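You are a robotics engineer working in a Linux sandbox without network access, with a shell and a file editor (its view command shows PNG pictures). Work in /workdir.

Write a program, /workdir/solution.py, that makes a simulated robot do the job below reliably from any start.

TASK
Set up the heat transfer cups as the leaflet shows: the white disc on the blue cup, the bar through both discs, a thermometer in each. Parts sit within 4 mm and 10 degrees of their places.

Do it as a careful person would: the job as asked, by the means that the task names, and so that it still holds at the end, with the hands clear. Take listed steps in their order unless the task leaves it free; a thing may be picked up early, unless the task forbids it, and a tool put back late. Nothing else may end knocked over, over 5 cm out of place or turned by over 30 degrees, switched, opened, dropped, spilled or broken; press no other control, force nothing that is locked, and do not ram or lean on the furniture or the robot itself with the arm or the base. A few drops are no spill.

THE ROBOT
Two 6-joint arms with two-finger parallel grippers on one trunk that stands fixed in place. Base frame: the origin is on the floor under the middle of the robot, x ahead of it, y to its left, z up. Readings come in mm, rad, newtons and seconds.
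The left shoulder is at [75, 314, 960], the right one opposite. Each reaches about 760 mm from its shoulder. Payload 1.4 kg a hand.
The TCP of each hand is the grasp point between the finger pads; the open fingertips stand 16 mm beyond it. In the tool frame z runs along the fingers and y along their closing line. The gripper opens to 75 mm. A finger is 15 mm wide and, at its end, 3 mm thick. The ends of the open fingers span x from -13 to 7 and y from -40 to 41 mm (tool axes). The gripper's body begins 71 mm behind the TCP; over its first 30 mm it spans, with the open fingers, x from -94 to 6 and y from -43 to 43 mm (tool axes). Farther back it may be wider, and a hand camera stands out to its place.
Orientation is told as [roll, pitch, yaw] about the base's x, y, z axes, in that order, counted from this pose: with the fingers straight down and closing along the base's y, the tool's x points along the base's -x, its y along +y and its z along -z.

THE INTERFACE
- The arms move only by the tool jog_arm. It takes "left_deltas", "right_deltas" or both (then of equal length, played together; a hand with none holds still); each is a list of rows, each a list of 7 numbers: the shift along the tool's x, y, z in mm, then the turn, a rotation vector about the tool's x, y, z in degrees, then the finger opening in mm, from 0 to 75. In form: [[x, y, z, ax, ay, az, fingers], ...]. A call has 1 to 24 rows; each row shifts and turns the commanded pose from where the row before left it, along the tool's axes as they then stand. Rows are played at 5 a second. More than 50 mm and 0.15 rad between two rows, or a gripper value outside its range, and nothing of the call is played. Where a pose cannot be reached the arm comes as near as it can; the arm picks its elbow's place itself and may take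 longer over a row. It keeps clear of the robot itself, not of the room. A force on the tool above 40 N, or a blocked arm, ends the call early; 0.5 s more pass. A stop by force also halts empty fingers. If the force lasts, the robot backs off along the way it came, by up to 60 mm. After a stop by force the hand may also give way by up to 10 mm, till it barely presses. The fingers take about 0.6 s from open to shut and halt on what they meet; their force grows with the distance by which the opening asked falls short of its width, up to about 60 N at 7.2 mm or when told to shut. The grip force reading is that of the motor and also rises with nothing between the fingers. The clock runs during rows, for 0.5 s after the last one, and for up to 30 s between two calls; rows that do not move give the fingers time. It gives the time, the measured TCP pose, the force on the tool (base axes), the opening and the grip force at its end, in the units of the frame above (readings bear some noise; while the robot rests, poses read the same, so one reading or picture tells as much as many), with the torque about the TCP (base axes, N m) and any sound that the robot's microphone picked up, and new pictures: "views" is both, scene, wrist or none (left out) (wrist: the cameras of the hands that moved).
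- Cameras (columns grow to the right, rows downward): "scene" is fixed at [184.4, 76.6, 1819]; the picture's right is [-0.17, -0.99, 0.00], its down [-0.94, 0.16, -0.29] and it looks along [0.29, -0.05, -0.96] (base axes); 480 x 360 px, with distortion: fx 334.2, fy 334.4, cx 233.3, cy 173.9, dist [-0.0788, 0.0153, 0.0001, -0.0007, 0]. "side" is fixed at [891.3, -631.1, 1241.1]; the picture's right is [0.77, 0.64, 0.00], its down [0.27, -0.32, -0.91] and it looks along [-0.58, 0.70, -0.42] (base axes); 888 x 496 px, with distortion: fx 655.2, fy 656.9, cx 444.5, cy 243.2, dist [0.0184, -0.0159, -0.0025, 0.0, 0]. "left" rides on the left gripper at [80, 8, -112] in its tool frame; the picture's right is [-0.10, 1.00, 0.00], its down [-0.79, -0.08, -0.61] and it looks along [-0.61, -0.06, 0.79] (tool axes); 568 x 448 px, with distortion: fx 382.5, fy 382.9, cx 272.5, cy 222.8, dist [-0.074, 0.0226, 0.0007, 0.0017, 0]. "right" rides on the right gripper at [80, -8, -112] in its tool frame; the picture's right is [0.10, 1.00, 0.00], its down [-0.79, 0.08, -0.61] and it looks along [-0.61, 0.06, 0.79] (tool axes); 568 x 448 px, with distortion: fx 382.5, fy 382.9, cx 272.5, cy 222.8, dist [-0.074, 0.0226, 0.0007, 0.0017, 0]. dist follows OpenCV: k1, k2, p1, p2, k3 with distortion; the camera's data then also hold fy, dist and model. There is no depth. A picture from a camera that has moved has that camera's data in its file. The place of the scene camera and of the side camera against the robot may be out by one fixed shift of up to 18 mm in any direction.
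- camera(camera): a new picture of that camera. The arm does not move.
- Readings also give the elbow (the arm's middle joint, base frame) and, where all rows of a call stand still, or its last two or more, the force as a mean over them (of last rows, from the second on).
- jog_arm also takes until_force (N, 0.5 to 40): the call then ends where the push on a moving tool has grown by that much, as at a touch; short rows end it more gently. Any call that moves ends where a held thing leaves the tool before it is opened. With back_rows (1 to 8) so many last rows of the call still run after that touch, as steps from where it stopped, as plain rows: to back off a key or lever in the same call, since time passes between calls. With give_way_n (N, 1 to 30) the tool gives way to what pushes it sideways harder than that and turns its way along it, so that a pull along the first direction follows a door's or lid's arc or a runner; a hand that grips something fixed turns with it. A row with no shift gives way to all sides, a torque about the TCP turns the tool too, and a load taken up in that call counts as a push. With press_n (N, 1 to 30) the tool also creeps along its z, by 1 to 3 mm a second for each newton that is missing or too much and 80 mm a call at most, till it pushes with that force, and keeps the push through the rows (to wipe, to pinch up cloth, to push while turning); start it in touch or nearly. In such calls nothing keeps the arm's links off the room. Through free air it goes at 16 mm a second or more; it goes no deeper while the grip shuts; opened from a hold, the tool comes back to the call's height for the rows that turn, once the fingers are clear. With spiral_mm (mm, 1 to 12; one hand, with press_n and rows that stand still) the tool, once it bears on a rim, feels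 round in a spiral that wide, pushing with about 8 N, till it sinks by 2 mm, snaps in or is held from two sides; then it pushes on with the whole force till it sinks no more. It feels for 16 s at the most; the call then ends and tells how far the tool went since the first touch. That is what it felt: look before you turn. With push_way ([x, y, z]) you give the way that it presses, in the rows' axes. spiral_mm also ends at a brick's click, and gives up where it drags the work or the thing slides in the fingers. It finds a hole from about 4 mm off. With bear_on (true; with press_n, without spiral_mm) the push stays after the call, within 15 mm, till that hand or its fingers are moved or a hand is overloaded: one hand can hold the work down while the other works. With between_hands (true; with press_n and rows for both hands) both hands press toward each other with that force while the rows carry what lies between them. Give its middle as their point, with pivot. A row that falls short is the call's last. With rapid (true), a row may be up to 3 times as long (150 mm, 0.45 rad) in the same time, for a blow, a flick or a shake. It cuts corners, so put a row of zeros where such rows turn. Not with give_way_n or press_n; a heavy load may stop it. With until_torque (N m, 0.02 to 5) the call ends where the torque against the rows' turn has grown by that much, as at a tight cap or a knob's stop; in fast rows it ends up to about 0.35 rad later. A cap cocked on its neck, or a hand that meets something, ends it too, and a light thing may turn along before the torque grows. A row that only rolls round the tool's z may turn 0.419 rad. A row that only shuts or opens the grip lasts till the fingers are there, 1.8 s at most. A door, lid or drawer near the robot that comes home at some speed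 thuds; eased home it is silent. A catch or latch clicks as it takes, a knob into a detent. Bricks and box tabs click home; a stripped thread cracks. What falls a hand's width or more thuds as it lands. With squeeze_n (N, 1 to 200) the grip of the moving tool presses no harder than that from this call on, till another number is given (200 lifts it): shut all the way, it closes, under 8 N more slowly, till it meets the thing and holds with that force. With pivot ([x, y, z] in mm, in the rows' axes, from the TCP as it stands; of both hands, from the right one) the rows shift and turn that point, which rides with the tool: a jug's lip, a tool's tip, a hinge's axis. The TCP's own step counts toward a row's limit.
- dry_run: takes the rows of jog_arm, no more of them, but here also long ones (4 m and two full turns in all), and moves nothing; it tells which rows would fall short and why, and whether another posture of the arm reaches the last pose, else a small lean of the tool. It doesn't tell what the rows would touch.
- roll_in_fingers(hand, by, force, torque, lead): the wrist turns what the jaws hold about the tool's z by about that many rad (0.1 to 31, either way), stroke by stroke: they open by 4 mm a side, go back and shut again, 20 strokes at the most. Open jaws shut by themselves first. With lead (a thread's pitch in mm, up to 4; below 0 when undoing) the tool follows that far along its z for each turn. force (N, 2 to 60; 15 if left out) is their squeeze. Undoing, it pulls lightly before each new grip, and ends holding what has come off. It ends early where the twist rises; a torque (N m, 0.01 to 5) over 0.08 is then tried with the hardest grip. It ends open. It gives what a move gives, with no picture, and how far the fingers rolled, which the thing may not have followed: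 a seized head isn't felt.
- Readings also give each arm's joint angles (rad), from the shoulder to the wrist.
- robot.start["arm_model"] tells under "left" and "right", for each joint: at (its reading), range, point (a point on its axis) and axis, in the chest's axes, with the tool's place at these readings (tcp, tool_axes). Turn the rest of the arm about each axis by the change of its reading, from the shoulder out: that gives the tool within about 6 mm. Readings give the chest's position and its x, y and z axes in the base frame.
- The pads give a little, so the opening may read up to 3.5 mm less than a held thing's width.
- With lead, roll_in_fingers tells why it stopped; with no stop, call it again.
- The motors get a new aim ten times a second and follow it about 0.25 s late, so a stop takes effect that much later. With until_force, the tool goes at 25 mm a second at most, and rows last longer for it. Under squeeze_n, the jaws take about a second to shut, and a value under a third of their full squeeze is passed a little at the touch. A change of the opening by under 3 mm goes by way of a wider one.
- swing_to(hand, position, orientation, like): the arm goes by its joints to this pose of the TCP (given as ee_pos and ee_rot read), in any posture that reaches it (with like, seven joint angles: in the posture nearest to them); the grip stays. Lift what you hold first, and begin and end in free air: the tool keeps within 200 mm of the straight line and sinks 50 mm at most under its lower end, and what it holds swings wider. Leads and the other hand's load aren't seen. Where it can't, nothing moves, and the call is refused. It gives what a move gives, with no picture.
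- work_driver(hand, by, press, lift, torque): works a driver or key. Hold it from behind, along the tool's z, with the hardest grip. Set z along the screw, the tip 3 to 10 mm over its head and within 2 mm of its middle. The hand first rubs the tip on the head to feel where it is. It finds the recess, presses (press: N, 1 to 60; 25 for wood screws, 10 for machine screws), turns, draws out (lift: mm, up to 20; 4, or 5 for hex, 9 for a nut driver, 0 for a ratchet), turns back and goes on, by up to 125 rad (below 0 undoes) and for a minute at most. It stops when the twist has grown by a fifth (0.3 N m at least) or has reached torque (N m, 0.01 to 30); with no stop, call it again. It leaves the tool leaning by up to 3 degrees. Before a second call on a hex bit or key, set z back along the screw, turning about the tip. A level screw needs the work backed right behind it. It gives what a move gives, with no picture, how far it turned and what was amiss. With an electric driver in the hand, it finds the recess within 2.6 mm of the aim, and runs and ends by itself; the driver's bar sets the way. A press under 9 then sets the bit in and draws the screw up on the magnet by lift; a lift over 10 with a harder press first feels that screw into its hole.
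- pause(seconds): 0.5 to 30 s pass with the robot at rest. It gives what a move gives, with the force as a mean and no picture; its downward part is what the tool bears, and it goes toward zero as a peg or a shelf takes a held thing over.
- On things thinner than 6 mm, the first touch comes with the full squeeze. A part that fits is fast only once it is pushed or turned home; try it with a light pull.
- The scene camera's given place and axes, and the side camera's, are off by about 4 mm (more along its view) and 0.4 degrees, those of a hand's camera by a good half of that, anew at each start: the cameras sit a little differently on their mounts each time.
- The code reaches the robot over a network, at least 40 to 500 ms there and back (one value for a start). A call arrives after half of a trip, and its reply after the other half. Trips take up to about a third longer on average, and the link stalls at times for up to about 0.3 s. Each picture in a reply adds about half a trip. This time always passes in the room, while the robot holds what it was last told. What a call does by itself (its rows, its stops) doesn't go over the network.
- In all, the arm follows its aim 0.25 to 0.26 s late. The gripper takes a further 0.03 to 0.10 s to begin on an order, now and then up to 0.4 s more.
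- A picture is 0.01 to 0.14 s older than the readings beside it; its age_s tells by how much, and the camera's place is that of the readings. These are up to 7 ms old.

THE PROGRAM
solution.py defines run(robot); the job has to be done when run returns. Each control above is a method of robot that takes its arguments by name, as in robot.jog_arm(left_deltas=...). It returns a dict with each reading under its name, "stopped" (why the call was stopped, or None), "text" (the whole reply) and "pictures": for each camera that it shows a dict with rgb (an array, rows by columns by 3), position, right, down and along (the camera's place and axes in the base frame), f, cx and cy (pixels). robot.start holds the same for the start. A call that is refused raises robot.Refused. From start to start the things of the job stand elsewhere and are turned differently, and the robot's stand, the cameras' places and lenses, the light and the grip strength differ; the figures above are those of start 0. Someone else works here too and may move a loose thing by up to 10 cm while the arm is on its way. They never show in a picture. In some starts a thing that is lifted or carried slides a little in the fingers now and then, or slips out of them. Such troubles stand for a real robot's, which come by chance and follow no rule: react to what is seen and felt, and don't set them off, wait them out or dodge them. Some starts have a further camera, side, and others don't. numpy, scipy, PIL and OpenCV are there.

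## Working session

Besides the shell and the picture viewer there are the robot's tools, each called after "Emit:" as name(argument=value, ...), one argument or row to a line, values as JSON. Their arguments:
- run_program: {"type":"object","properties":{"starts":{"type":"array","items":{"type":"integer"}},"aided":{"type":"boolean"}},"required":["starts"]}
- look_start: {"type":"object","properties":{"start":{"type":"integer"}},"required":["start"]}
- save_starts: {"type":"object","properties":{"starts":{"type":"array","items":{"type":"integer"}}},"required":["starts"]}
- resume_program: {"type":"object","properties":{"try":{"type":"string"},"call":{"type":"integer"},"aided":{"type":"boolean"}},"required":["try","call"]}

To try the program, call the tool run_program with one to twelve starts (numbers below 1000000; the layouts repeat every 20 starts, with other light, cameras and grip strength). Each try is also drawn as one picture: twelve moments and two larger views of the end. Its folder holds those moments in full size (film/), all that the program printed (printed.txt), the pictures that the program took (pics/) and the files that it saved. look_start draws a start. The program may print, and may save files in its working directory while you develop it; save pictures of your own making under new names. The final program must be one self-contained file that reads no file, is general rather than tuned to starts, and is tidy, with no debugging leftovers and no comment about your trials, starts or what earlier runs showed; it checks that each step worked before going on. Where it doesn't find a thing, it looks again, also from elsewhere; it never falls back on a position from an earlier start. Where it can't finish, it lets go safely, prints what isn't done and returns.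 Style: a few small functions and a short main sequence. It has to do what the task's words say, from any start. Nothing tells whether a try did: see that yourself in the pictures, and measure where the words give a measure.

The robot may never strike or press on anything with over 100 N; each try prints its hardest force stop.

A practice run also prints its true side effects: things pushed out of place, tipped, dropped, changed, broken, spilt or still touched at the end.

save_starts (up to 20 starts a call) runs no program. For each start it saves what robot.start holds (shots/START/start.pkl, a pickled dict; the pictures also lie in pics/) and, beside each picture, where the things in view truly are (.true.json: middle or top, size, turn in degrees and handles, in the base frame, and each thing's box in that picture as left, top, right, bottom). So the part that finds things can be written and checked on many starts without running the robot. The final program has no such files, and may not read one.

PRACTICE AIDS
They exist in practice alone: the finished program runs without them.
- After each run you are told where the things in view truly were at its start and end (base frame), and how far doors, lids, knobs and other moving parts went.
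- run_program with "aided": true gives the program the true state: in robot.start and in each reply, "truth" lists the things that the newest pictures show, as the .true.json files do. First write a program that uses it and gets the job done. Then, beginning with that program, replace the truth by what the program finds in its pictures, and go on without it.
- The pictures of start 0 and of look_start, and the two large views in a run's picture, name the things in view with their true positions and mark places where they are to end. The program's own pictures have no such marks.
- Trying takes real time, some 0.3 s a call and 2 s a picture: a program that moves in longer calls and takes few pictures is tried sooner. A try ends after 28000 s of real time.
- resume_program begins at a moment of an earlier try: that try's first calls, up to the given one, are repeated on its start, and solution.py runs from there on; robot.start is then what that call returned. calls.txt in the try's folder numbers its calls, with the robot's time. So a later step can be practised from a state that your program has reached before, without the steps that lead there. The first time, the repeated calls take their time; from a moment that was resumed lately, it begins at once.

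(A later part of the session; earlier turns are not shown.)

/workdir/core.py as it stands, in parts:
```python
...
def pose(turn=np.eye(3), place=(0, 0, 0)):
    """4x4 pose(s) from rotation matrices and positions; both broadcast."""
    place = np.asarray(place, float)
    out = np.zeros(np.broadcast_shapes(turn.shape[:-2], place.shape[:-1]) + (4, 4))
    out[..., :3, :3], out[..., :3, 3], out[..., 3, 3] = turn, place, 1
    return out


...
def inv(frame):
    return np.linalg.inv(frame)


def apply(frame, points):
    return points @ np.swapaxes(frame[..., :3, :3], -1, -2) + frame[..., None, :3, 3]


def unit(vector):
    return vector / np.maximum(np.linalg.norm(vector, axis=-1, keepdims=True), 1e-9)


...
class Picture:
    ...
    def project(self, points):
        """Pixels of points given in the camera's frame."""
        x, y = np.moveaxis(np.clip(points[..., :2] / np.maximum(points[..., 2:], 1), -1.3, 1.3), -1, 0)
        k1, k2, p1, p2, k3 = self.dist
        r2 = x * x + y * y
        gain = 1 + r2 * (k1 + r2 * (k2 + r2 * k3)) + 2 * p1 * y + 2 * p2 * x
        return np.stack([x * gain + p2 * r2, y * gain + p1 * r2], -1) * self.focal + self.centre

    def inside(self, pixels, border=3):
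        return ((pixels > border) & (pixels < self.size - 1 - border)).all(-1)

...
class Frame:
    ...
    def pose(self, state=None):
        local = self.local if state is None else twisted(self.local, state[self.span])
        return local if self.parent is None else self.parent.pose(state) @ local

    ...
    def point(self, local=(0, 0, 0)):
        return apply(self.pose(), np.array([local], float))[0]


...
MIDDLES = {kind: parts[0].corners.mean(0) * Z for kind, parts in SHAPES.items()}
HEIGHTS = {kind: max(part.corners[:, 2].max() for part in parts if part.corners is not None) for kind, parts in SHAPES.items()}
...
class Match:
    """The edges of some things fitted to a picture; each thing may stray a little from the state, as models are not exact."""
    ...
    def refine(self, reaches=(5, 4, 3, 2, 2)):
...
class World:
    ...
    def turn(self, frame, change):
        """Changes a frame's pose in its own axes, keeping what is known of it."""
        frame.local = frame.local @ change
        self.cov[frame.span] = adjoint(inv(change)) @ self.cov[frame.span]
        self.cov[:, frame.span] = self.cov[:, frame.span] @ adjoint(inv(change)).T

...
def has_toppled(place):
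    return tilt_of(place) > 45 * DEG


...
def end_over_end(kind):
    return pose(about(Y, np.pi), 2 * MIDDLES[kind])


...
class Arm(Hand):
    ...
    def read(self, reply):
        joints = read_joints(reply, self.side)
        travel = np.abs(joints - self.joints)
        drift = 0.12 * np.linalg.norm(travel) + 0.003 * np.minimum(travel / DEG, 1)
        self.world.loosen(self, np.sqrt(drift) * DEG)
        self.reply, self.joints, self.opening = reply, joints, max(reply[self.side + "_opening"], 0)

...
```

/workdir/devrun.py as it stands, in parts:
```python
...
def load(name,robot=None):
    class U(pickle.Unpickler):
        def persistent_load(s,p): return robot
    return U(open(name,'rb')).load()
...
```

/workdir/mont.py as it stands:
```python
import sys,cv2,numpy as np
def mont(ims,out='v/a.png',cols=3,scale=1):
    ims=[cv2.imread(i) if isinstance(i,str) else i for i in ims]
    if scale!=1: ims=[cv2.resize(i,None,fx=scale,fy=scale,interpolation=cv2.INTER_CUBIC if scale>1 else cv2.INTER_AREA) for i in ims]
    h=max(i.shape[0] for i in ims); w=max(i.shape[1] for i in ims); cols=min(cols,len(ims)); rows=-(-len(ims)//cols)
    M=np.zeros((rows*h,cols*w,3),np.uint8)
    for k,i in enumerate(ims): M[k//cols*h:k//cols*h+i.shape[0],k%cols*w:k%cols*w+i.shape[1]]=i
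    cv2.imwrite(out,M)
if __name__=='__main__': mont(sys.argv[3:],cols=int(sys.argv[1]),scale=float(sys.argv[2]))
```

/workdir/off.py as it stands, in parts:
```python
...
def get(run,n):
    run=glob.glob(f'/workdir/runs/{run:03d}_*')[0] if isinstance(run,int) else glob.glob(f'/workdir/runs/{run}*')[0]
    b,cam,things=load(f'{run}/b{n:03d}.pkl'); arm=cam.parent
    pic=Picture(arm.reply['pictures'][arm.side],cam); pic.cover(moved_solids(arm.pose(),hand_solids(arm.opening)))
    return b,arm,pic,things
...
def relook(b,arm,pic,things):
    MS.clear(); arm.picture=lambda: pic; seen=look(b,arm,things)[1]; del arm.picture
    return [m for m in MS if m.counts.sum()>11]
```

```bash
cd /workdir && sed -n '/STEP 5/,$p' runs/021_start228/log.txt | cut -c1-200 | head -75
```

```text
=== STEP 5 after call 295 t 721 real 661
pic  slot white disc 228 0.98/0.62
pic 70 c300 t741 right [0.72 s6] blo 0.86/115,the 0.63/24 | [0.56 s3] whi 0.62/177 | [0.84 s0] whi 0.91/176
PLAN white disc [ 584.6 -393.5  740. ] yaw -130 right pitch 20 cost 5.0 RELAY
pic  slot white disc 0 0.99/0.61
pic 71 c304 t753 right [0.77 s6] blo 0.61/74,the 0.95/147 | [0.79 s16] whi 0.92/217 | [0.85 s2] whi 0.92/217
pic  slot white disc 0 0.99/0.61
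pic 72 c306 t757 right [0.79 s4] blo 0.66/65,the 0.93/167 | [0.85 s6] whi 0.93/211 | [0.86 s1] whi 0.93/211
pic  slot white disc 0 0.98/0.62
pic 73 c308 t760 right [0.83 s1] blo 0.84/50,the 0.92/155 | [0.87 s1] whi 0.93/212 | [0.87 s0] whi 0.93/212
  grip c313 opening 56.2 force 26.0 point [-1.8 -2.2  9.9]
pic 74 c315 t774 right [0.79 s2] blo 0.94/52,the 0.92/34 | [0.61 s2] whi 0.66/240
pic 75 c318 t786 right [0.65 s13] whi 0.74/239
pic  slot white disc 0 0.99/0.60
pic 76 c329 t821 left [0.80 s1] sta 0.96/102,bar 0.66/22 | [0.88 s1] whi 0.95/184 | [0.88 s0] whi 0.95/184
PLAN white disc [355.7  25.4 740. ] yaw -96 left pitch 16 cost 0.0 direct
pic  slot white disc 0 1.00/0.59
pic 77 c332 t829 left [0.87 s1] whi 0.94/211 | [0.87 s0] whi 0.94/211
  grip c337 opening 56.2 force 26.6 point [-3.6  0.1  9.7]
pic 78 c339 t843 left [0.78 s3] whi 0.84/237
pic 79 c342 t854 left [0.82 s5] hol 0.81/116,blc 0.87/68,bli 0.91/88,sle 0.87/131 | [0.76 s0] whi 0.81/238
pic 80 c346 t861 left [0.82 s5] hol 0.82/121,blc 0.86/63,bli 0.92/98,sle 0.86/138 | [0.75 s0] whi 0.80/237
pic 81 c350 t877 right [0.72 s6] hol 0.81/225,bli 0.96/43,sle 0.67/78,sle 0.54/65 | NO[0.24 s1] blc 0.30/64 | NO[0.27 s1] whc 0.52/17 | [0.41 s0] whi 0.54/51
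   trim [2.8 0.9 1.2 1.4 1.4 1.3]
pic 82 c357 t889 left [0.80 s6] hol 0.79/127,blc 0.82/47,bli 0.92/102,sle 0.85/143 | NO[0.22 s0] sle 0.34/29 | [0.74 s0] whi 0.79/240
pic 83 c358 t891 right [0.70 s4] hol 0.82/225,blc 0.49/41,bli 0.96/43,sle 0.67/78,sle 0.45/65 | NO[0.25 s1] whc 0.46/19 | [0.40 s1] whi 0.49/64
   trim [0.9]
  hover c358 xyz [ 2.5  0.5 11.6] rot [-0.8  0.1  0.3] sd 0.34 point [-6.   0.2  9.4]
    lower 8.6 xyz [ 2.6 -0.1 10.8] rot [-0.8  0.1  0.5] F [-0.9  1.2  0.5]
    lower 5.6 xyz [1.8 0.5 8.3] rot [-0.4  0.2  0.4] F [-1.3 -0.1  0.2]
    lower 2.6 xyz [2.  0.7 7.3] rot [-0.4  0.1  0.4] F [-0.2  0.3  1.3]
    lower -0.4 xyz [2.  1.7 7.1] rot [-0.3  0.   0.7] F [-1.5 -0.4  2.5]
    lower -3.4 xyz [1.9 1.9 6.9] rot [-0.2  0.1  0.7] F [-2.8  0.   4.3]
pic 84 c368 t909 left [0.81 s7] hol 0.79/123,blc 0.83/52,bli 0.92/102,sle 0.86/141 | NO[0.20 s1] sle 0.35/21 | [0.74 s0] whi 0.78/239
   trim [0.7]
  hover c368 xyz [ 2.5 -0.1 15.2] rot [-1.2  0.1  0. ] sd 0.56 point [-6.   0.2  9.5]
    lower 12.2 xyz [ 2.3  0.  14.3] rot [-1.1  0.   0.1] F [-1.5  0.3 -0.3]
    lower 9.2 xyz [ 2.1 -0.3 14.3] rot [-1.1  0.   0.1] F [-0.9  0.4 -0.5]
    lower 6.2 xyz [ 1.5  0.  12.2] rot [-0.8  0.   0.1] F [-0.8  0.1  0.9]
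    lower 3.2 xyz [-0.2 -0.1  7. ] rot [-0.1 -0.  -0. ] F [-1.9  0.1  0.4]
    lower 0.2 xyz [0.3 2.1 6.6] rot [ 0.  -0.   0.3] F [-2.5  0.3  2.1]
    lower -2.8 xyz [0.2 3.1 6.4] rot [ 0.1 -0.1  0.4] F [-2.6 -1.4  2.8]
    lower -5.8 xyz [0.5 3.5 6.1] rot [ 0.2 -0.1  0.4] F [-2.2 -0.2  4.6]
pic 85 c380 t932 left [0.80 s7] hol 0.79/123,blc 0.81/59,bli 0.92/100,sle 0.85/140 | NO[0.19 s0] sle 0.41/13 | [0.73 s0] whi 0.78/238
   trim [1.7 1.4 0.4]
pic 86 c383 t938 left [0.81 s5] hol 0.79/123,blc 0.81/52,bli 0.93/102,sle 0.85/140 | NO[0.25 s1] sle 0.42/22 | [0.74 s0] whi 0.78/240
pic 87 c384 t940 right [0.72 s4] hol 0.82/221,bli 0.95/44,sle 0.67/78,sle 0.51/66 | NO[0.32 s1] blc 0.42/46 | NO[0.27 s1] whc 0.50/18 | [0.42 s1] whi 0.51/75
   trim [0.8]
  hover c384 xyz [ 3.7 -0.6 14.6] rot [-1.4  0.1  1.2] sd 0.37 point [-5.9  0.2  9.3]
    lower 11.6 xyz [ 4.1 -0.9 14.4] rot [-1.4  0.1  1.2] F [-0.5 -0.4  0.8]
    lower 8.6 xyz [ 2.9 -1.2 10.4] rot [-0.9 -0.1  1.3] F [-0.9 -0.3  0.1]
    lower 5.6 xyz [ 2.  -0.6  7.9] rot [-0.5 -0.1  1.3] F [-1.8 -0.1  0.8]
    lower 2.6 xyz [ 2.1 -1.1  7.8] rot [-0.6 -0.1  1.1] F [-1.1  0.1  2.6]
    lower -0.4 xyz [2.5 1.  6.9] rot [-0.4 -0.2  1.4] F [-3.3 -0.2  3.4]
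    lower -3.4 xyz [3.  1.8 7.1] rot [-0.3 -0.3  1.5] F [-3.5 -0.4  5.3]
pic 88 c395 t960 left [0.81 s7] hol 0.81/115,blc 0.79/52,bli 0.93/102,sle 0.86/142 | NO[0.18 s1] sle 0.32/20 | [0.73 s0] whi 0.78/240
   trim [1.1 0.8 0.6]
pic 89 c398 t966 left [0.81 s5] hol 0.79/118,blc 0.78/49,bli 0.92/103,sle 0.86/143 | NO[0.22 s1] sle 0.38/23 | [0.74 s0] whi 0.79/240
pic 90 c399 t968 right [0.72 s6] hol 0.82/222,bli 0.96/44,sle 0.65/78,sle 0.52/66 | NO[0.33 s1] blc 0.45/43 | NO[0.27 s1] whc 0.49/18 | [0.43 s2] whi 0.53/76
   trim [0.6]
  hover c399 xyz [ 1.4  0.4 13. ] rot [-1.2 -0.4  0.8] sd 0.37 point [-5.8  0.2  9.2]
    lower 10.0 xyz [ 1.7  0.5 12.9] rot [-1.2 -0.3  0.8] F [-0.6 -0.7  0.7]
    lower 7.0 xyz [0.1 0.5 7.8] rot [-0.6 -0.4  0.9] F [-1.1  0.6  1.9]
    lower 4.0 xyz [0.3 0.4 7.8] rot [-0.6 -0.4  0.9] F [-1.1  1.   2.2]
    lower 1.0 xyz [0.4 1.9 7.4] rot [-0.5 -0.4  1.1] F [-2.5  0.6  2.9]
    lower -2.0 xyz [0.8 2.4 7.2] rot [-0.3 -0.3  1.2] F [-0.6 -0.2  4.7]
    lower -5.0 xyz [1.2 2.9 6.7] rot [-0.1 -0.3  1.3] F [-2.1 -0.8  7.5]
pic 91 c410 t990 left [0.79 s9] hol 0.78/118,blc 0.80/55,bli 0.91/102,sle 0.84/140 | NO[0.19 s1] sle 0.35/18 | [0.73 s0] whi 0.78/240
   trim [1.6 1.5 0.9 1.2 0.7]
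pic 92 c415 t999 left [0.79 s7] hol 0.77/120,blc 0.76/46,bli 0.92/102,sle 0.85/142 | NO[0.23 s0] sle 0.35/27 | [0.74 s0] whi 0.79/240
pic 93 c416 t1001 right [0.71 s5] hol 0.81/222,bli 0.96/44,sle 0.67/78,sle 0.50/66 | NO[0.33 s1] blc 0.45/43 | NO[0.26 s1] whc 0.47/19 | [0.42 s1] whi 0.52/65
   trim [0.9]
  hover c416 xyz [ 0.9 -1.1 13.5] rot [-1.   0.2  0.2] sd 0.37 point [-5.8  0.2  9.2]
    lower 10.5 xyz [ 3.6 -1.3 11. ] rot [-1.3  0.3  0.1] F [-1.9 -0.3 -0.1]
    lower 7.5 xyz [ 3.2 -1.6 10. ] rot [-1.2  0.3  0.2] F [-0.9 -0.6  1.1]
```

```bash
cd /workdir && cat src/f_survey.py; python mont.py 2 0.7 runs/021_start228/o035.jpg runs/021_start228/o036.jpg runs/021_start228/o038.jpg runs/021_start228/o053.jpg
```

```text
# ---------------------------------------------------------------- finding things by colour

def ring(radius, height, count=12):
    return radius * circle(Z, count + 0.5, 2 * np.pi) + height * Z


def patch(xs, ys, height):
    return np.array([(x, y, height) for x in xs for y in ys], float)


def border(half_x, half_y, height):
    return np.vstack([patch(np.linspace(-0.8, 0.8, 5) * half_x, (-half_y, half_y), height),
                      patch((-half_x, half_x), np.linspace(-0.7, 0.7, 4) * half_y, height)])


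def leaflet_face(xs, shares):
    return np.array([(x, -96 + 190 * share, 265 * share) for x in xs for share in shares])


# Ranges of log brightness and of log red over blue, both against the table top.
TONES = {"table": (-0.4, 0.18, -0.12, 0.15), "wood": (-0.45, 0.5, 0.6, 1.3), "white": (0.3, 2, -0.15, 0.3),
         "black": (-5, -0.85, -0.35, 0.3), "blue": (-1.2, 0.2, -4, -0.45), "rim": (0.1, 1, -0.35, -0.02),
         "pale": (0.15, 2, -0.02, 0.3), "shade": (-1.6, -0.3, -0.4, 0.3), "dim": (-1.6, 0, -0.6, 0.3)}
# For each kind: the turn after which it looks the same again, and groups of points with their tone.
COLOURS = {
    "leaflet": (2 * np.pi, [(leaflet_face(np.linspace(-195, 195, 9), (0.03, 0.45, 0.85)), "white"),
                            (leaflet_face((-203, 203), np.linspace(0.1, 0.95, 6)), "white"),
                            (patch(np.linspace(-200, 200, 9), [-112], 0), "table"),
                            (leaflet_face((-226, 226), np.linspace(0.05, 0.6, 5)), "table")]),
    "holder": (np.pi, [(border(102, 40, 25), "wood"), (patch((-12, 0, 12), (-20, 20), 25), "wood"), (border(124, 62, 10), "table")]),
    "stand": (np.pi, [(border(56, 22, 30), "wood"), (patch((-22, -11, 0, 11, 22), (-5, 5), 125), "white"),
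                      (border(76, 42, 15), "table")]),
    "block": (np.pi, [(border(22, 49, 45), "wood"), (patch([0], (-12, 0, 12), 45), "wood"), (border(46, 73, 25), "table")]),
    "blue cup": (0, [(ring(23, 70), "blue"), (ring(19, 25), "blue"), (ring(8, 75), "dim"), (ring(46, 40), "table")]),
    "white disc": (0, [(ring(22, 20), "white"), (ring(40, 15), "table")]),
    "black disc": (0, [(ring(22, 20), "black"), (ring(8, 20), "black"), (ring(42, 15), "table")]),
    "sleeve": (0, [(ring(27.5, 60), "rim"), (ring(15, 60), "shade"), (ring(48, 35), "table")]),
    "white cup": (0, [(ring(22.5, 75), "pale"), (ring(9, 75), "dim"), (ring(46, 40), "table")]),
}
ENOUGH = {"blue cup": 0.7, "sleeve": 1.09, "white cup": 1.05, "white disc": 1.1}
CELL = 2.5
AREA = np.arange(40, 1100, CELL), np.arange(-800, 850, CELL)


class Plan:
    """A picture seen as maps of the table top, one for each height and tone."""

    def __init__(self, picture):
        self.picture, self.layers, self.maps = picture, {}, {}
        rgb = np.log(cv2.GaussianBlur(picture.rgb, (0, 0), 0.5) + 6)
        self.tones = np.dstack([rgb.mean(2), rgb[..., 0] - rgb[..., 2]])
        self.tones[picture.covered] = np.nan
        middle = self.layer(0)[70:260, 150:500].reshape(-1, 2)
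        counts, *bins = np.histogram2d(*middle[np.isfinite(middle[:, 0])].T, (np.arange(4, 5.6, 0.04), np.arange(-0.5, 0.5, 0.02)))
        peak = np.unravel_index(cv2.GaussianBlur(counts, (0, 0), 1.5).argmax(), counts.shape)
        self.table = np.array([edges[i:i + 2].mean() for edges, i in zip(bins, peak)], np.float32)

    def layer(self, height):
        if height not in self.layers:
            grid = np.stack(np.broadcast_arrays(AREA[0][::4, None], AREA[1][::4], TABLE + height), -1)
            pixels = self.picture.project(apply(inv(self.picture.camera.pose()), grid)).astype(np.float32)
            pixels = cv2.warpAffine(pixels, 4.0 * np.eye(2, 3), (len(AREA[1]), len(AREA[0])), borderMode=cv2.BORDER_REPLICATE)
            self.layers[height] = cv2.remap(self.tones, pixels, None, cv2.INTER_LINEAR, borderValue=(np.nan,) * 4)
        return self.layers[height]

    def tone_map(self, tone, height):
        if (tone, height) not in self.maps:
            values, limits = np.moveaxis(self.layer(height) - self.table, 2, 0), np.reshape(TONES[tone], (2, 2)).tolist()
            outside = sum(((v - v.clip(*limit)) / soft) ** 2 for v, limit, soft in zip(values, limits, (0.12, 0.08)))
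            self.maps[tone, height] = np.pad(np.nan_to_num(np.exp(-outside), nan=0.35), 120, constant_values=0.35)
        return self.maps[tone, height]

    def scores(self, groups, turn):
        rows, columns, total = len(AREA[0]), len(AREA[1]), 1.0
        for points, tone in groups:
            cells = np.round(points @ turn.T / (CELL, CELL, 5)).astype(int) + (120, 120, 0)
            fit = sum(self.tone_map(tone, 5 * z)[x:x + rows, y:y + columns] for x, y, z in cells) / len(cells)
            total = total * (0.1 + 0.9 * fit)
        return total ** (1 / len(groups))

    def candidates(self, kind, count=5):
        """The best places for a kind of thing, as (score, pose)."""
        period, groups = COLOURS[kind]
        yaws = np.arange(0, period or 0.01, 6 * DEG)
        best, which = 0.0, 0
        for i, yaw in enumerate(yaws):
            score = self.scores(groups, about(Z, yaw))
            best, which = np.maximum(best, score), np.where(score > best, i, which)
        found = []
        for _ in range(count):
            x, y = np.unravel_index(best.argmax(), best.shape)
            found.append((best[x, y], upright(AREA[0][x], AREA[1][y], TABLE, yaws[which[x, y]])))
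            best[max(x - 18, 0):x + 19, max(y - 18, 0):y + 19] = 0
        return found


NOWHERE = upright(0, 0, -3000)


def spot(world, picture, thing):
    """Looks for a thing all over a picture, by its colours and then its edges."""
    sigma, trials = standing(60, 10 if COLOURS[thing.kind][0] else 0), []
    former = thing.local
    world.settle(thing, None, former, sigma)
    others = world.solids()
    for score, place in Plan(picture).candidates(thing.kind):
        if score > 0.45 and distance(place[:3, 3] + 10 * Z, others) > 15:
            thing.local = place = place @ upright(0, 0, 0, np.pi * (COLOURS[thing.kind][0] == np.pi and place[:, 0] @ former[:, 0] < 0))
            match = Match(world, picture, world.family(thing)).refine((4, 3, 2, 2))
            trials.append((score + 0.6 * match.worth(), place, match))
            dev("trial", thing, score, match)
    score, place, match = max(trials, key=lambda trial: trial[0], default=(0, NOWHERE, None))
    found = score > ENOUGH.get(thing.kind, 1.0)
    thing.local = place if found else former
    if found:
        world.accept(match)
        world.loosen(thing, sigma / 25)
        picture.cover(thing.solids())
    return found


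# ---------------------------------------------------------------- finding what has fallen

# How a part lies on the table: its turn, and the height of its middle.
LYING = {"sleeve": (about(Y, 90 * DEG), 30.05), "white cup": (about(Y, 90 * DEG), 24.6), "blue cup": (about(Y, 90 * DEG), 24.6),
         "bar": (about(Y, 87.4 * DEG) @ about(Z, 90 * DEG), 10.2), "thermometer": (about(Y, 88.9 * DEG), 5.4)}


def has_toppled(place):
    return tilt_of(place) > 45 * DEG


def lying(kind, step):
    """The poses of a part that lies at the origin, for headings step degrees apart."""
    turn, height = LYING[kind]
    return upright(0, 0, height, np.arange(0, 360, step) * DEG) @ pose(turn) @ pose(place=-MIDDLES[kind])


def end_over_end(kind):
    return pose(about(Y, np.pi), 2 * MIDDLES[kind])


def grown(mask, pixels):
    return cv2.dilate(np.uint8(mask), np.ones((2 * pixels + 1,) * 2))


def odd_places(picture, former):
    """The places on the table at which something has turned up since a former picture; the largest come first."""
    bare = cv2.medianBlur(np.uint8(picture.rgb), 45)
    now, *others = (np.log(cv2.GaussianBlur(np.float32(rgb), (0, 0), 0.7) + 10) for rgb in (picture.rgb, former, bare))
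    change = np.min([np.abs(now - other - np.median(now - other, axis=(0, 1))).max(2) for other in others], axis=0)
    odd = (change > 0.13) & (grown(picture.covered, 2) == 0)
    count, labels, _, middles = cv2.connectedComponentsWithStats(grown(odd, 3))
    sizes, eye, rays = np.bincount(labels[odd], change[odd], count), picture.camera.point(), picture.rays(middles)
    places = (eye + rays * (TABLE + 15 - eye[2]) / rays[:, 2:])[:, :2]
    return [places[i] for i in np.argsort(-sizes) if sizes[i] > 2 and 170 < places[i, 0] < 950 and abs(places[i, 1]) < 700][:4]


def propped(kind, place, angle, eye):
    """The pose of a lying part that is seen in the same direction, but leans on something, turned by this angle."""
    middle = apply(place, MIDDLES[kind][None])[0]
    place = pose(rot(angle * unit(np.cross(place[:3, 2], eye - middle))), middle) @ shifted(place, -middle)
    rise = TABLE - apply(place, skin(SHAPES[kind]))[:, 2].min()
    return shifted(place, (eye - middle) * rise / (eye - middle)[2])


def seek(world, picture, part, place):
    """Fits a part near a place by its edges alone: standing, lying or leaning on something; tells whether it is there."""
    def rest(start, shift, turn, leans):
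        foot = points[apply(start, points)[:, 2].argmin()] if leans else MIDDLES[kind]
        world.settle(part, None, start, spread((shift, shift, 1), turn) if leans else standing(shift, turn), pose(start[:3, :3].T, foot))

    def trial(*start):
        rest(*start)
        match = world.search(picture, [part])
        return match.evidence(), part.pose(match.state)

    def best(fits, farthest):
        placed = apply(np.array([end for _, end in fits]), points)
        gaps, sunk = distance(placed, world.solids(but=[part])).min(1), TABLE - placed[..., 2].min(1)
        evidence = [evidence for evidence, _ in fits] * (-8 < gaps) * (gaps < farthest) * (sunk < 7)
        return evidence.max(), fits[evidence.argmax()][1]

    kind, eye, points = part.kind, picture.camera.point(), np.vstack([skin(SHAPES[part.kind]), MIDDLES[part.kind]])
    flat = [trial(start, 35, 7, False) for start in upright(*place, TABLE) @ [np.eye(4), *lying(kind, 15)]]
    leaning = [trial(propped(kind, start, angle * DEG, eye), 14, 9, True)
               for _, start in sorted(flat, key=lambda fit: -fit[0])[:4] for angle in (-28, -12, 0, 12, 28)]
    flat, leaning = best(flat, np.inf), best(leaning, 20)
    leans = leaning[0] > max(1.15 * flat[0] + 8, 24)
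    evidence, start = leaning if leans else flat
    dev("seek", part, [flat], leaning)
    rest(start, 6, 6 if leans else 3, leans)
    if evidence > 18 and world.see(picture, [part]):
        return True
    part.local = NOWHERE
    return False


def face_mouth(world, picture, cup):
    """Turns the model of a cup or sleeve the right way round by the end that is in view; tells whether one is."""
    def turn_over():
        world.turn(cup, end_over_end(cup.kind))

    if (inv(cup.pose()) @ picture.camera.pose())[2, 3] < MIDDLES[cup.kind][2]:
        turn_over()
    match = Match(world, picture, [cup]).refine((3, 2))
    edges = match.visible_edges(2.0)[0]
    edges = edges[np.hypot(edges[:, 0], edges[:, 1]) < LYING[cup.kind][1] - 1]
    if len(edges) < 35:
        return False
    merit = picture.trace(*match.outline([edges]), edges[:, 9:], 2)[1]
    dev("mouth", cup.kind, len(edges), merit.mean(), merit.mean())
    if merit.mean() < 0.6:
        turn_over()
    return True
```

View /workdir/v/a.png

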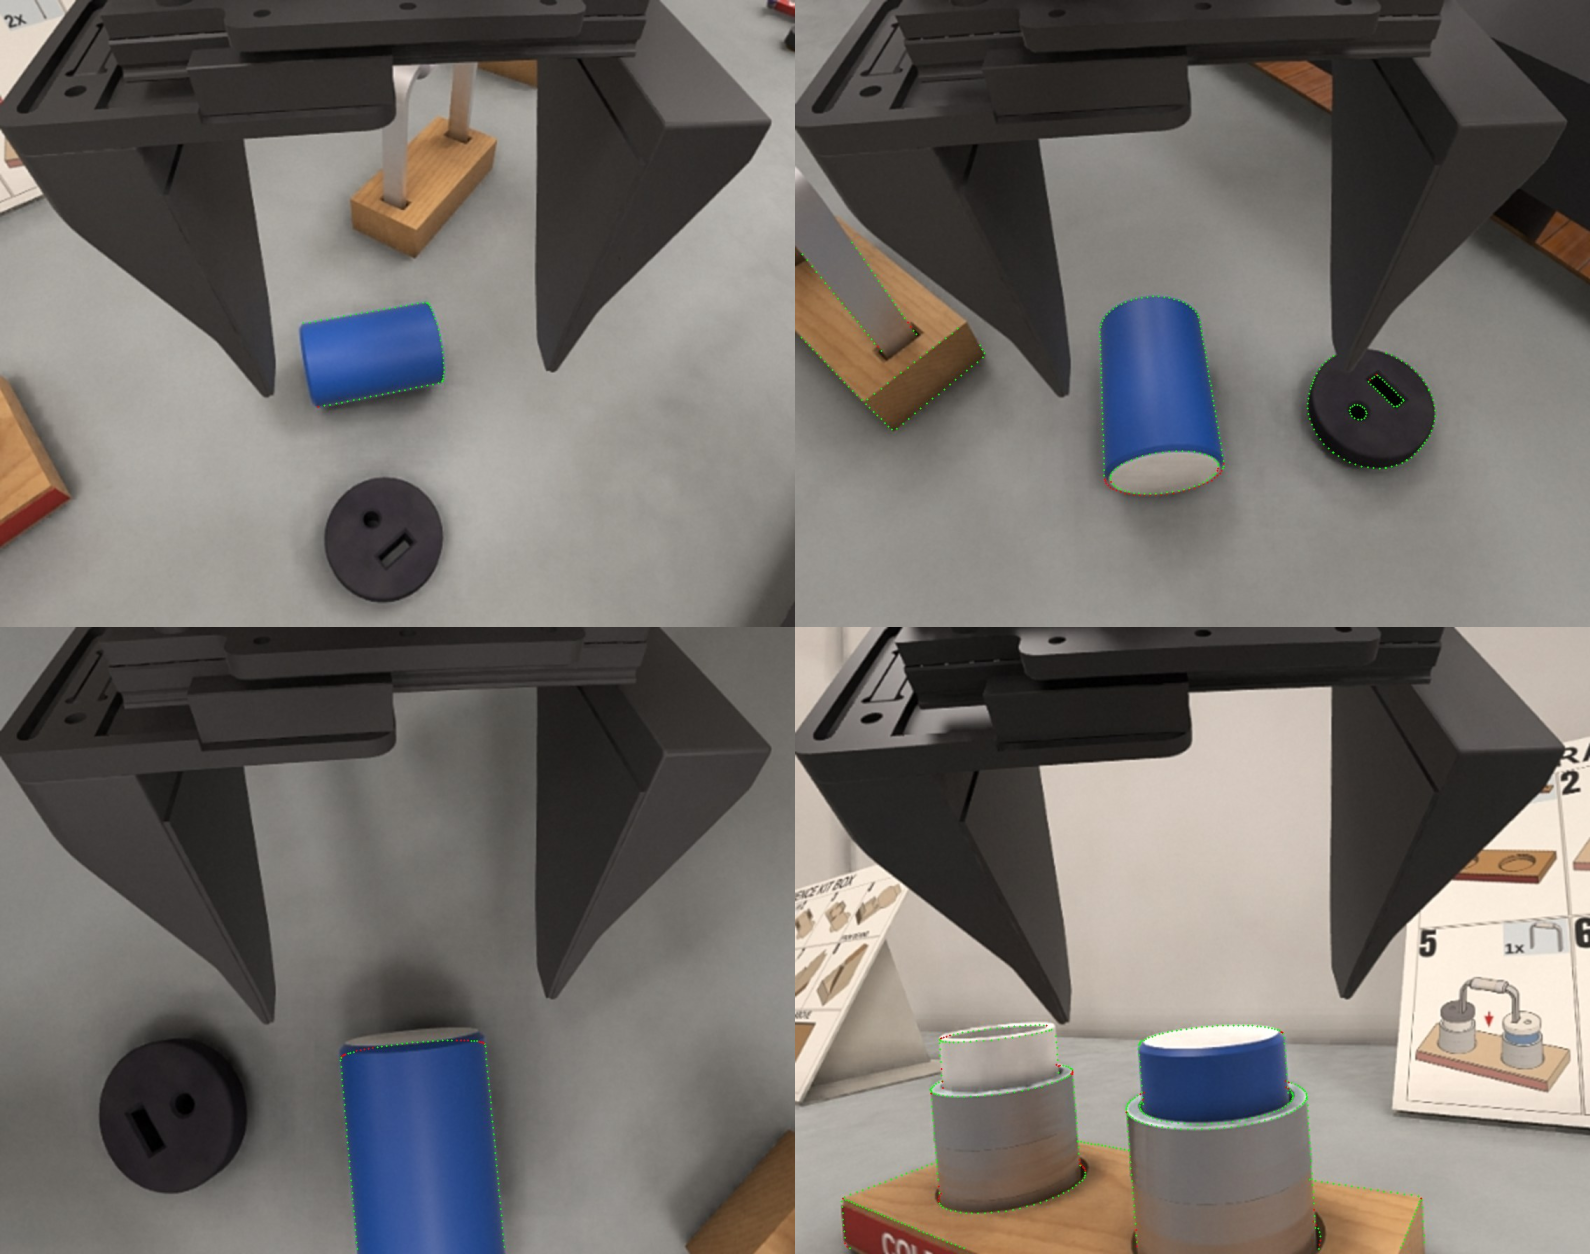

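```bash
cd /workdir && grep -B1 -n "  mouth" runs/*/log.txt | grep -v '^--' | cut -c1-150; cat t25.py | head -40; cat dbg.py | head -60
```

```text
runs/018_start84/log.txt-25-pic 10 c43 t138 left [0.80 s1] bli 0.92/103 | [0.80 s0] bli 0.92/103 | [0.68 s2] sle 0.74/213
runs/018_start84/log.txt:26:  mouth sleeve 124 0.9824890134243983 0.9824890134243983
runs/018_start84/log.txt-62-pic 23 c102 t281 right [0.73 s13] sta 0.87/119,bar 0.76/35 | [0.64 s5] blc 0.74/122 | [0.40 s0] sle 0.53/48
runs/018_start84/log.txt:63:  mouth sleeve 131 0.3144648999328732 0.3144648999328732
runs/018_start85/log.txt-25-pic 10 c41 t145 left [0.72 s7] blc 0.86/102 | NO[0.54 s1] bli 0.99/18 | [0.72 s2] sle 0.78/207 | [0.73 s1] sle 0.78/207
runs/018_start85/log.txt:26:  mouth sleeve 122 0.9883750826522515 0.9883750826522515
runs/018_start85/log.txt-109-pic 57 c146 t544 right [0.67 s6] sle 0.97/38
runs/018_start85/log.txt:110:  mouth sleeve 106 0.3163234172354843 0.3163234172354843
runs/018_start86/log.txt-66-pic 25 c116 t317 right [0.53 s3] blc 0.66/71
runs/018_start86/log.txt:67:  mouth blue cup 45 0.5771611123248737 0.5771611123248737
runs/018_start86/log.txt-86-pic 34 c166 t471 left [0.73 s1] blc 0.80/168
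runs/018_start86/log.txt:87:  mouth blue cup 107 0.8363516992509322 0.8363516992509322
runs/018_start86/log.txt-129-pic 48 c233 t638 left [0.67 s1] whc 0.74/157
runs/018_start86/log.txt:130:  mouth white cup 83 0.44085832028472016 0.44085832028472016
runs/018_start87/log.txt-68-pic 25 c119 t340 left [0.67 s3] whc 0.74/184
runs/018_start87/log.txt:69:  mouth white cup 98 0.3893358623831072 0.3893358623831072
runs/018_start87/log.txt-124-pic 50 c221 t641 right [0.79 s3] hol 0.84/175,sle 0.82/29,sle 0.76/98,whc 0.91/49 | [0.58 s3] blc 0.65/166
runs/018_start87/log.txt:125:  mouth blue cup 105 0.5009101304850689 0.5009101304850689
runs/018_start88/log.txt-29-pic 15 c58 t205 left NO[0.31 s1] bli 0.71/12 | [0.75 s1] sle 0.81/174 | [0.75 s0] sle 0.82/174
runs/018_start88/log.txt:30:  mouth sleeve 103 0.9894625878240386 0.9894625878240386
runs/018_start88/log.txt-88-pic 50 c152 t525 left [0.84 s1] hol 0.93/145 | [0.71 s3] sle 0.77/214
runs/018_start88/log.txt:89:  mouth sleeve 125 0.9032706923721074 0.9032706923721074
runs/018_start89/log.txt-60-pic 21 c88 t245 left [0.77 s3] hol 0.78/286,sle 0.87/111 | [0.74 s6] sle 0.81/207
runs/018_start89/log.txt:61:  mouth sleeve 125 0.9846536262957925 0.9846536262957925
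runs/018_start89/log.txt-130-pic 42 c182 t458 left [0.56 s3] blc 0.67/85
runs/018_start89/log.txt:131:  mouth blue cup 55 0.6411785800030698 0.6411785800030698
runs/021_start228/log.txt-106-pic 36 c163 t422 left [0.79 s1] sta 0.94/58,bar 0.87/41 | [0.63 s6] blc 0.71/172 | [0.82 s3] bli 0.95/113 | [0.83 s1] bl
runs/021_start228/log.txt:107:  mouth blue cup 108 0.712449133317566 0.712449133317566
from off import *
def dev2(t,*a):
    dev(t,*a)
    if t=='mouth': R.append((a[0],a[1],round(a[2],2),round(a[3],2)))
core.dev=dev2
def go(run,n,kinds):
    if not os.path.exists(f'runs/{run}/b{n:03d}.pkl'): return
    b,arm,pic,things=get(run,n); relook(b,arm,pic,things)
    for t in things:
        if t.kind in kinds and t.parent is None and t not in b.missing and 150<np.linalg.norm(t.point()-arm.camera.point())<400 and pic.inside(pic.project(apply(inv(arm.camera.pose()),t.point()[None])),100)[0]: face_mouth(b.world,pic,t)
R=[]
for run,ns,k in (('017_start73',(31,32),'sleeve'),('017_start75',(44,45,46),'white cup'),('017_start81',(37,38,39),'sleeve')):
    for n in ns: go(run,n,[k])
L=open('runs/017_start82/log.txt').read().split('\n'); i=[j for j,l in enumerate(L) if 'seek white cup 66' in l][0]; n=int(L[i-1].split()[1])
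for m in (n,n+1,n+2): go('017_start82',m,['white cup'])
print('closed',R); R=[]
for d in sorted(glob.glob('runs/016_*'))+sorted(glob.glob('runs/017_start7[6-9]')):
    L=open(d+'/log.txt').read().split('\n')
    for j,l in enumerate(L):
        if l.startswith(('PLAN sleeve','PLAN white cup','PLAN blue cup')):
            n=[int(x.split()[1]) for x in L[:j] if x.startswith('pic ') and x.split()[1].isdigit()][-1]; go(d[5:],n,[l[5:l.index(' [')]])
for k in ('sleeve','white cup','blue cup'): print(k,sorted(r[2] for r in R if r[0]==k))
import pickle,json,glob,time
from core import *
from mont import mont
np.set_printoptions(precision=2,suppress=True,linewidth=170)
KIND={'weighted cup holder':'holder','small sleeve':'sleeve','small white cup':'white cup','small blue cup':'blue cup','small white disc':'white disc','small black disc':'black disc','small wrapped bar':'bar','short thermometer':'thermometer','bar stand':'stand','drilled block':'block','heat transfer leaflet':'leaflet'}
def true_pose(t): return upright(t['centre'][0],t['centre'][1],t['foot_top_z'][0],t['yaw']*DEG)
def campose(p): return pose(np.array([p['right'],p['down'],p['along']]).T,p['position'])
def ortho(T):
    u,_,v=np.linalg.svd(T[:3,:3]); return pose(u@v,T[:3,3])
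def draw(pic,matches,s=2,mask=False):
    im=cv2.resize(pic.rgb[...,::-1].astype(np.uint8),None,fx=s,fy=s,interpolation=cv2.INTER_CUBIC)
    if mask:
        c,_=cv2.findContours(cv2.resize(pic.covered.astype(np.uint8),None,fx=s,fy=s),cv2.RETR_LIST,cv2.CHAIN_APPROX_NONE); cv2.drawContours(im,c,-1,(255,255,0),1)
    for m in matches:
        if not hasattr(m,'debug'): continue
        e,px,n,o,me=m.debug
        for p,oo,mm in zip(px,o,me):
            cv2.circle(im,tuple(np.round((p+.5)*s-.5).astype(int)),1 if s>1 else 0,(0,255,0) if mm>.4 and abs(oo)<1.2 else (0,0,255),-1)
    return im
```

```bash
cd /workdir && export OMP_NUM_THREADS=1 OPENBLAS_NUM_THREADS=1; cat off.py; cat > t27.py <<'EOF'
# rectified ends of cups and sleeves
from off import *
def ends(b,pic,t):
    if (inv(t.pose())@pic.camera.pose())[2,3]<MIDDLES[t.kind][2]: b.world.turn(t,end_over_end(t.kind))
    m=Match(b.world,pic,[t]).refine((3,2)); rel=m.relatives[0]; eye=inv(rel)[:3,3]-HEIGHTS[t.kind]*Z
    u=unit(eye*(1,1,0)); v=np.cross(Z,u); g=np.linspace(-33,33,99)
    P=HEIGHTS[t.kind]*Z+g[:,None,None]*u+g[None,:,None]*v
    px=pic.project(apply(rel,P.reshape(-1,3))).reshape(99,99,2).astype(np.float32)
    return cv2.remap(pic.rgb,px,None,cv2.INTER_LINEAR),np.degrees(np.arcsin(unit(eye)[2]))
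out=[]
def go(run,n,kind,label):
    if not os.path.exists(f'runs/{run}/b{n:03d}.pkl'): return
    b,arm,pic,things=get(run,n); relook(b,arm,pic,things)
    for t in things:
        if t.kind==kind and t.parent is None and t not in b.missing and (label=='up' or has_toppled(t.pose())) and 150<np.linalg.norm(t.point()-arm.camera.point())<400 and pic.inside(pic.project(apply(inv(arm.camera.pose()),t.point()[None])),60)[0]:
            im,el=ends(b,pic,t); out.append((run,n,kind,label,el,im))
for d in sorted(glob.glob('runs/01[789]_*')+glob.glob('runs/021_*')):
    if not os.path.exists(d+'/log.txt'): continue
    L=open(d+'/log.txt').read().split('\n')
    for j,l in enumerate(L):
        if l.startswith('  mouth'):
            n=[int(x.split()[1]) for x in L[:j] if x.startswith('pic ') and x.split()[1].isdigit()][-1]; k=' '.join(l.split()[1:-3])
            go(d[5:],n,k,'ly'); go(d[5:],n+1,k,'ly')
for run,ns,k in (('017_start73',(31,32),'sleeve'),('017_start75',(44,45,46),'white cup'),('017_start81',(37,38,39),'sleeve')):
    for n in ns: go(run,n,k,'ly')
for d in sorted(glob.glob('runs/021_*'))[::2]+sorted(glob.glob('runs/017_start7[6-9]')):
    L=open(d+'/log.txt').read().split('\n')
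    for j,l in enumerate(L):
        if l.startswith(('PLAN white cup','PLAN blue cup')):
            n=[int(x.split()[1]) for x in L[:j] if x.startswith('pic ') and x.split()[1].isdigit()][-1]; go(d[5:],n,l[5:l.index(' [')],'up')
pickle.dump(out,open('/tmp/ends.pkl','wb'))
tiles=[]
for i,(run,n,k,lab,el,im) in enumerate(out):
    t=cv2.resize(np.uint8(im[...,::-1]),(150,150)); cv2.putText(t,f'{i} {run[9:]}/{n} {el:.0f}',(2,12),0,.42,(0,0,255),1); tiles.append(t)
while len(tiles)%10: tiles.append(0*tiles[0])
cv2.imwrite('v/a.png',np.vstack([np.hstack(tiles[i:i+10]) for i in range(0,len(tiles),10)]))
EOF
python t27.py 2>&1 | tail -3
```

```text
"""offline replay of looks"""
import os,sys,glob,json,pickle
from dbg import *
import core
def load(name):
    class U(pickle.Unpickler):
        def persistent_load(s,p): return None
    o=U(open(name,'rb')).load(); b=o[0] if isinstance(o,tuple) else o
    for a in b.arms:
        if 'offsets' in vars(a): a.local=vars(a).pop('offsets')
    vars(b).setdefault('fallen',set()); vars(b).setdefault('overviews',[])
    return o
MS=[]
def dev(t,*a):
    if t=='fit': a[0].debug=a[1:]
    if t in('match','miss'): a[0].ok=t=='match'; MS.append(a[0])
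core.dev=dev
def get(run,n):
    run=glob.glob(f'/workdir/runs/{run:03d}_*')[0] if isinstance(run,int) else glob.glob(f'/workdir/runs/{run}*')[0]
    b,cam,things=load(f'{run}/b{n:03d}.pkl'); arm=cam.parent
    pic=Picture(arm.reply['pictures'][arm.side],cam); pic.cover(moved_solids(arm.pose(),hand_solids(arm.opening)))
    return b,arm,pic,things
def show(pic,ms,s=2): return draw(pic,ms,s)[::-1,::-1]
def desc(m): return ('' if m.ok else 'NO ')+f'[{m.worth():.2f} s{m.surprise:.0f}] '+', '.join(f'{t.kind} {s/max(n,1):.2f}/{n:.0f}' for t,s,n in zip(m.things,m.scores,m.counts) if n>11)
def relook(b,arm,pic,things):
    MS.clear(); arm.picture=lambda: pic; seen=look(b,arm,things)[1]; del arm.picture
    return [m for m in MS if m.counts.sum()>11]
```

View /workdir/v/a.png

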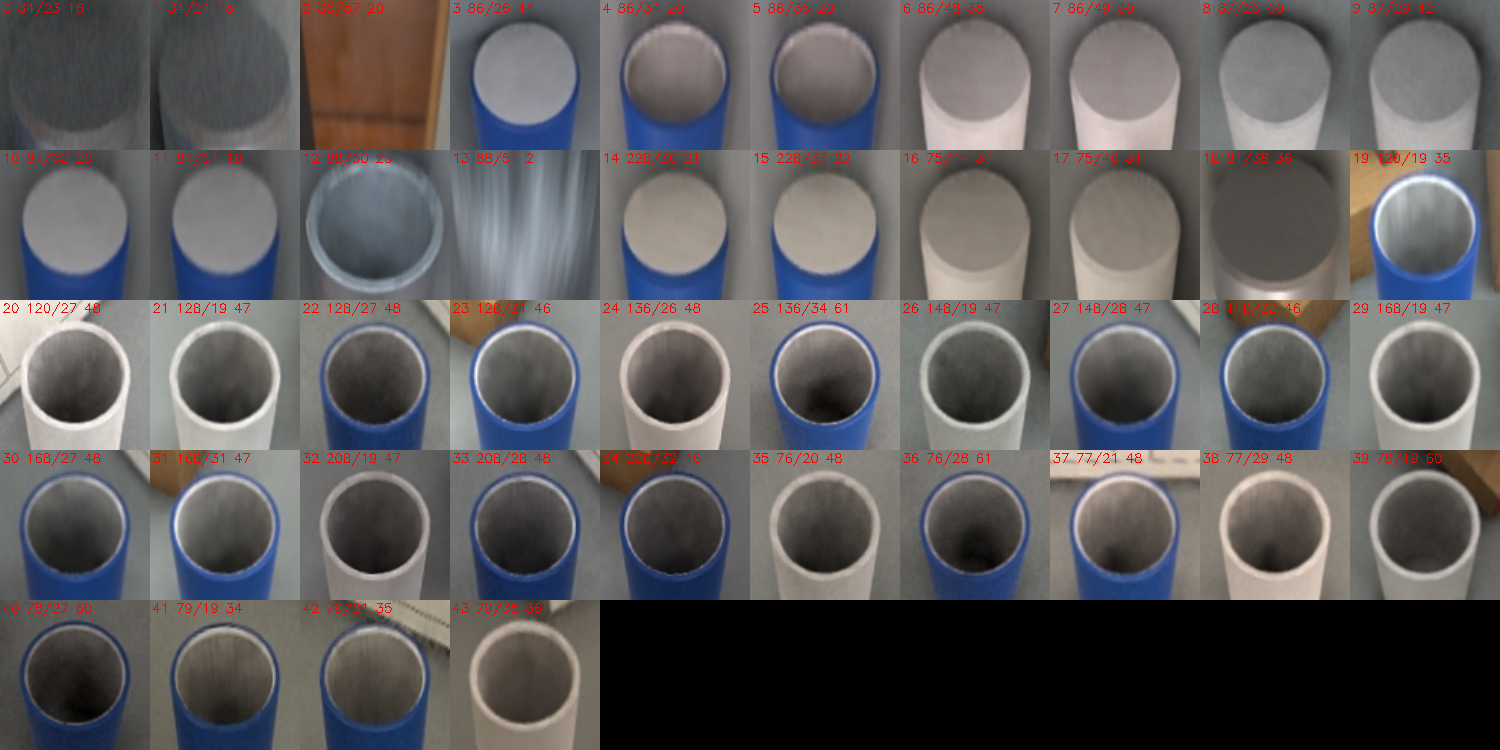

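```bash
cd /workdir && export OMP_NUM_THREADS=1 OPENBLAS_NUM_THREADS=1; python - <<'EOF'
import pickle,numpy as np
out=pickle.load(open('/tmp/ends.pkl','rb')); g=np.linspace(-33,33,99); U,V=np.meshgrid(g,g,indexing='ij')
for i,(run,n,k,lab,el,im) in enumerate(out):
    L=np.log(im.mean(2)+3); R=30.05 if k=='sleeve' else 24.6
    f=lambda c:np.median(L[np.hypot(U-c*R,V)<0.18*R])
    print(i,k,lab,f'{el:.0f} {f(-.5)-f(.5):.2f}',end=' | ')
EOF
ls runs/018_start84/b01* runs/018_start85/b01*; grep -n "mouth" -B2 -A3 runs/018_start85/log.txt | cut -c1-170 | head -30
```

```text
0 sleeve ly 16 -0.03 | 1 sleeve ly 15 0.04 | 2 sleeve ly 20 0.16 | 3 blue cup ly 44 -0.11 | 4 blue cup ly 20 0.44 | 5 blue cup ly 20 0.43 | 6 white cup ly 35 -0.11 | 7 white cup ly 30 -0.14 | 8 white cup ly 60 -0.05 | 9 white cup ly 42 -0.06 | 10 blue cup ly 20 -0.11 | 11 blue cup ly 16 -0.11 | 12 sleeve ly 23 0.51 | 13 sleeve ly 2 -0.32 | 14 blue cup ly 21 -0.14 | 15 blue cup ly 22 -0.18 | 16 white cup ly 34 -0.12 | 17 white cup ly 31 -0.12 | 18 sleeve ly 36 -0.06 | 19 blue cup up 35 0.61 | 20 white cup up 48 0.92 | 21 white cup up 47 0.74 | 22 blue cup up 48 0.83 | 23 blue cup up 46 0.67 | 24 white cup up 48 0.81 | 25 blue cup up 61 1.80 | 26 white cup up 47 0.68 | 27 blue cup up 47 1.09 | 28 blue cup up 46 0.56 | 29 white cup up 47 0.86 | 30 blue cup up 48 1.03 | 31 blue cup up 47 0.73 | 32 white cup up 47 0.70 | 33 blue cup up 48 0.83 | 34 blue cup up 46 0.57 | 35 white cup up 48 0.71 | 36 blue cup up 61 1.53 | 37 blue cup up 48 0.86 | 38 white cup up 48 0.96 | 39 white cup up 60 0.25 | 40 blue cup up 60 1.48 | 41 blue cup up 34 0.89 | 42 blue cup up 35 0.62 | 43 white cup up 36 0.36 | runs/018_start84/b010.pkl
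runs/018_start84/b011.pkl
runs/018_start84/b012.pkl
runs/018_start84/b013.pkl
runs/018_start84/b014.pkl
runs/018_start84/b015.pkl
runs/018_start84/b016.pkl
runs/018_start84/b017.pkl
runs/018_start84/b018.pkl
runs/018_start84/b019.pkl
runs/018_start85/b010.pkl
runs/018_start85/b011.pkl
runs/018_start85/b012.pkl
runs/018_start85/b013.pkl
runs/018_start85/b014.pkl
runs/018_start85/b015.pkl
runs/018_start85/b017.pkl
runs/018_start85/b019.pkl
24-pic 9 c39 t130 left [0.63 s4] sle 0.75/103
25-pic 10 c41 t145 left [0.72 s7] blc 0.86/102 | NO[0.54 s1] bli 0.99/18 | [0.72 s2] sle 0.78/207 | [0.73 s1] sle 0.78/207
26:  mouth sleeve 122 0.9883750826522515 0.9883750826522515
27-pic 11 c43 t150 left [0.73 s2] blc 0.86/99 | NO[0.52 s2] bli 0.99/17 | [0.70 s1] sle 0.75/213 | [0.70 s1] sle 0.75/213
28-PLAN sleeve [599.6 280.2 740.3] yaw -0 left pitch 60 cost 6.7 direct
29-pic  slot black disc 138 0.21/0.19
--
108-pic 56 c144 t533 right [0.72 s0] sle 0.98/42
109-pic 57 c146 t544 right [0.67 s6] sle 0.97/38
110:  mouth sleeve 106 0.3163234172354843 0.3163234172354843
111-pic 58 c152 t567 left [0.77 s4] hol 0.85/190 | [0.75 s0] sle 0.86/106
112-pic 59 c156 t574 left [0.73 s1] hol 0.77/239 | [0.75 s0] sle 0.85/106
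113-   trim [1.8 0.7]
```

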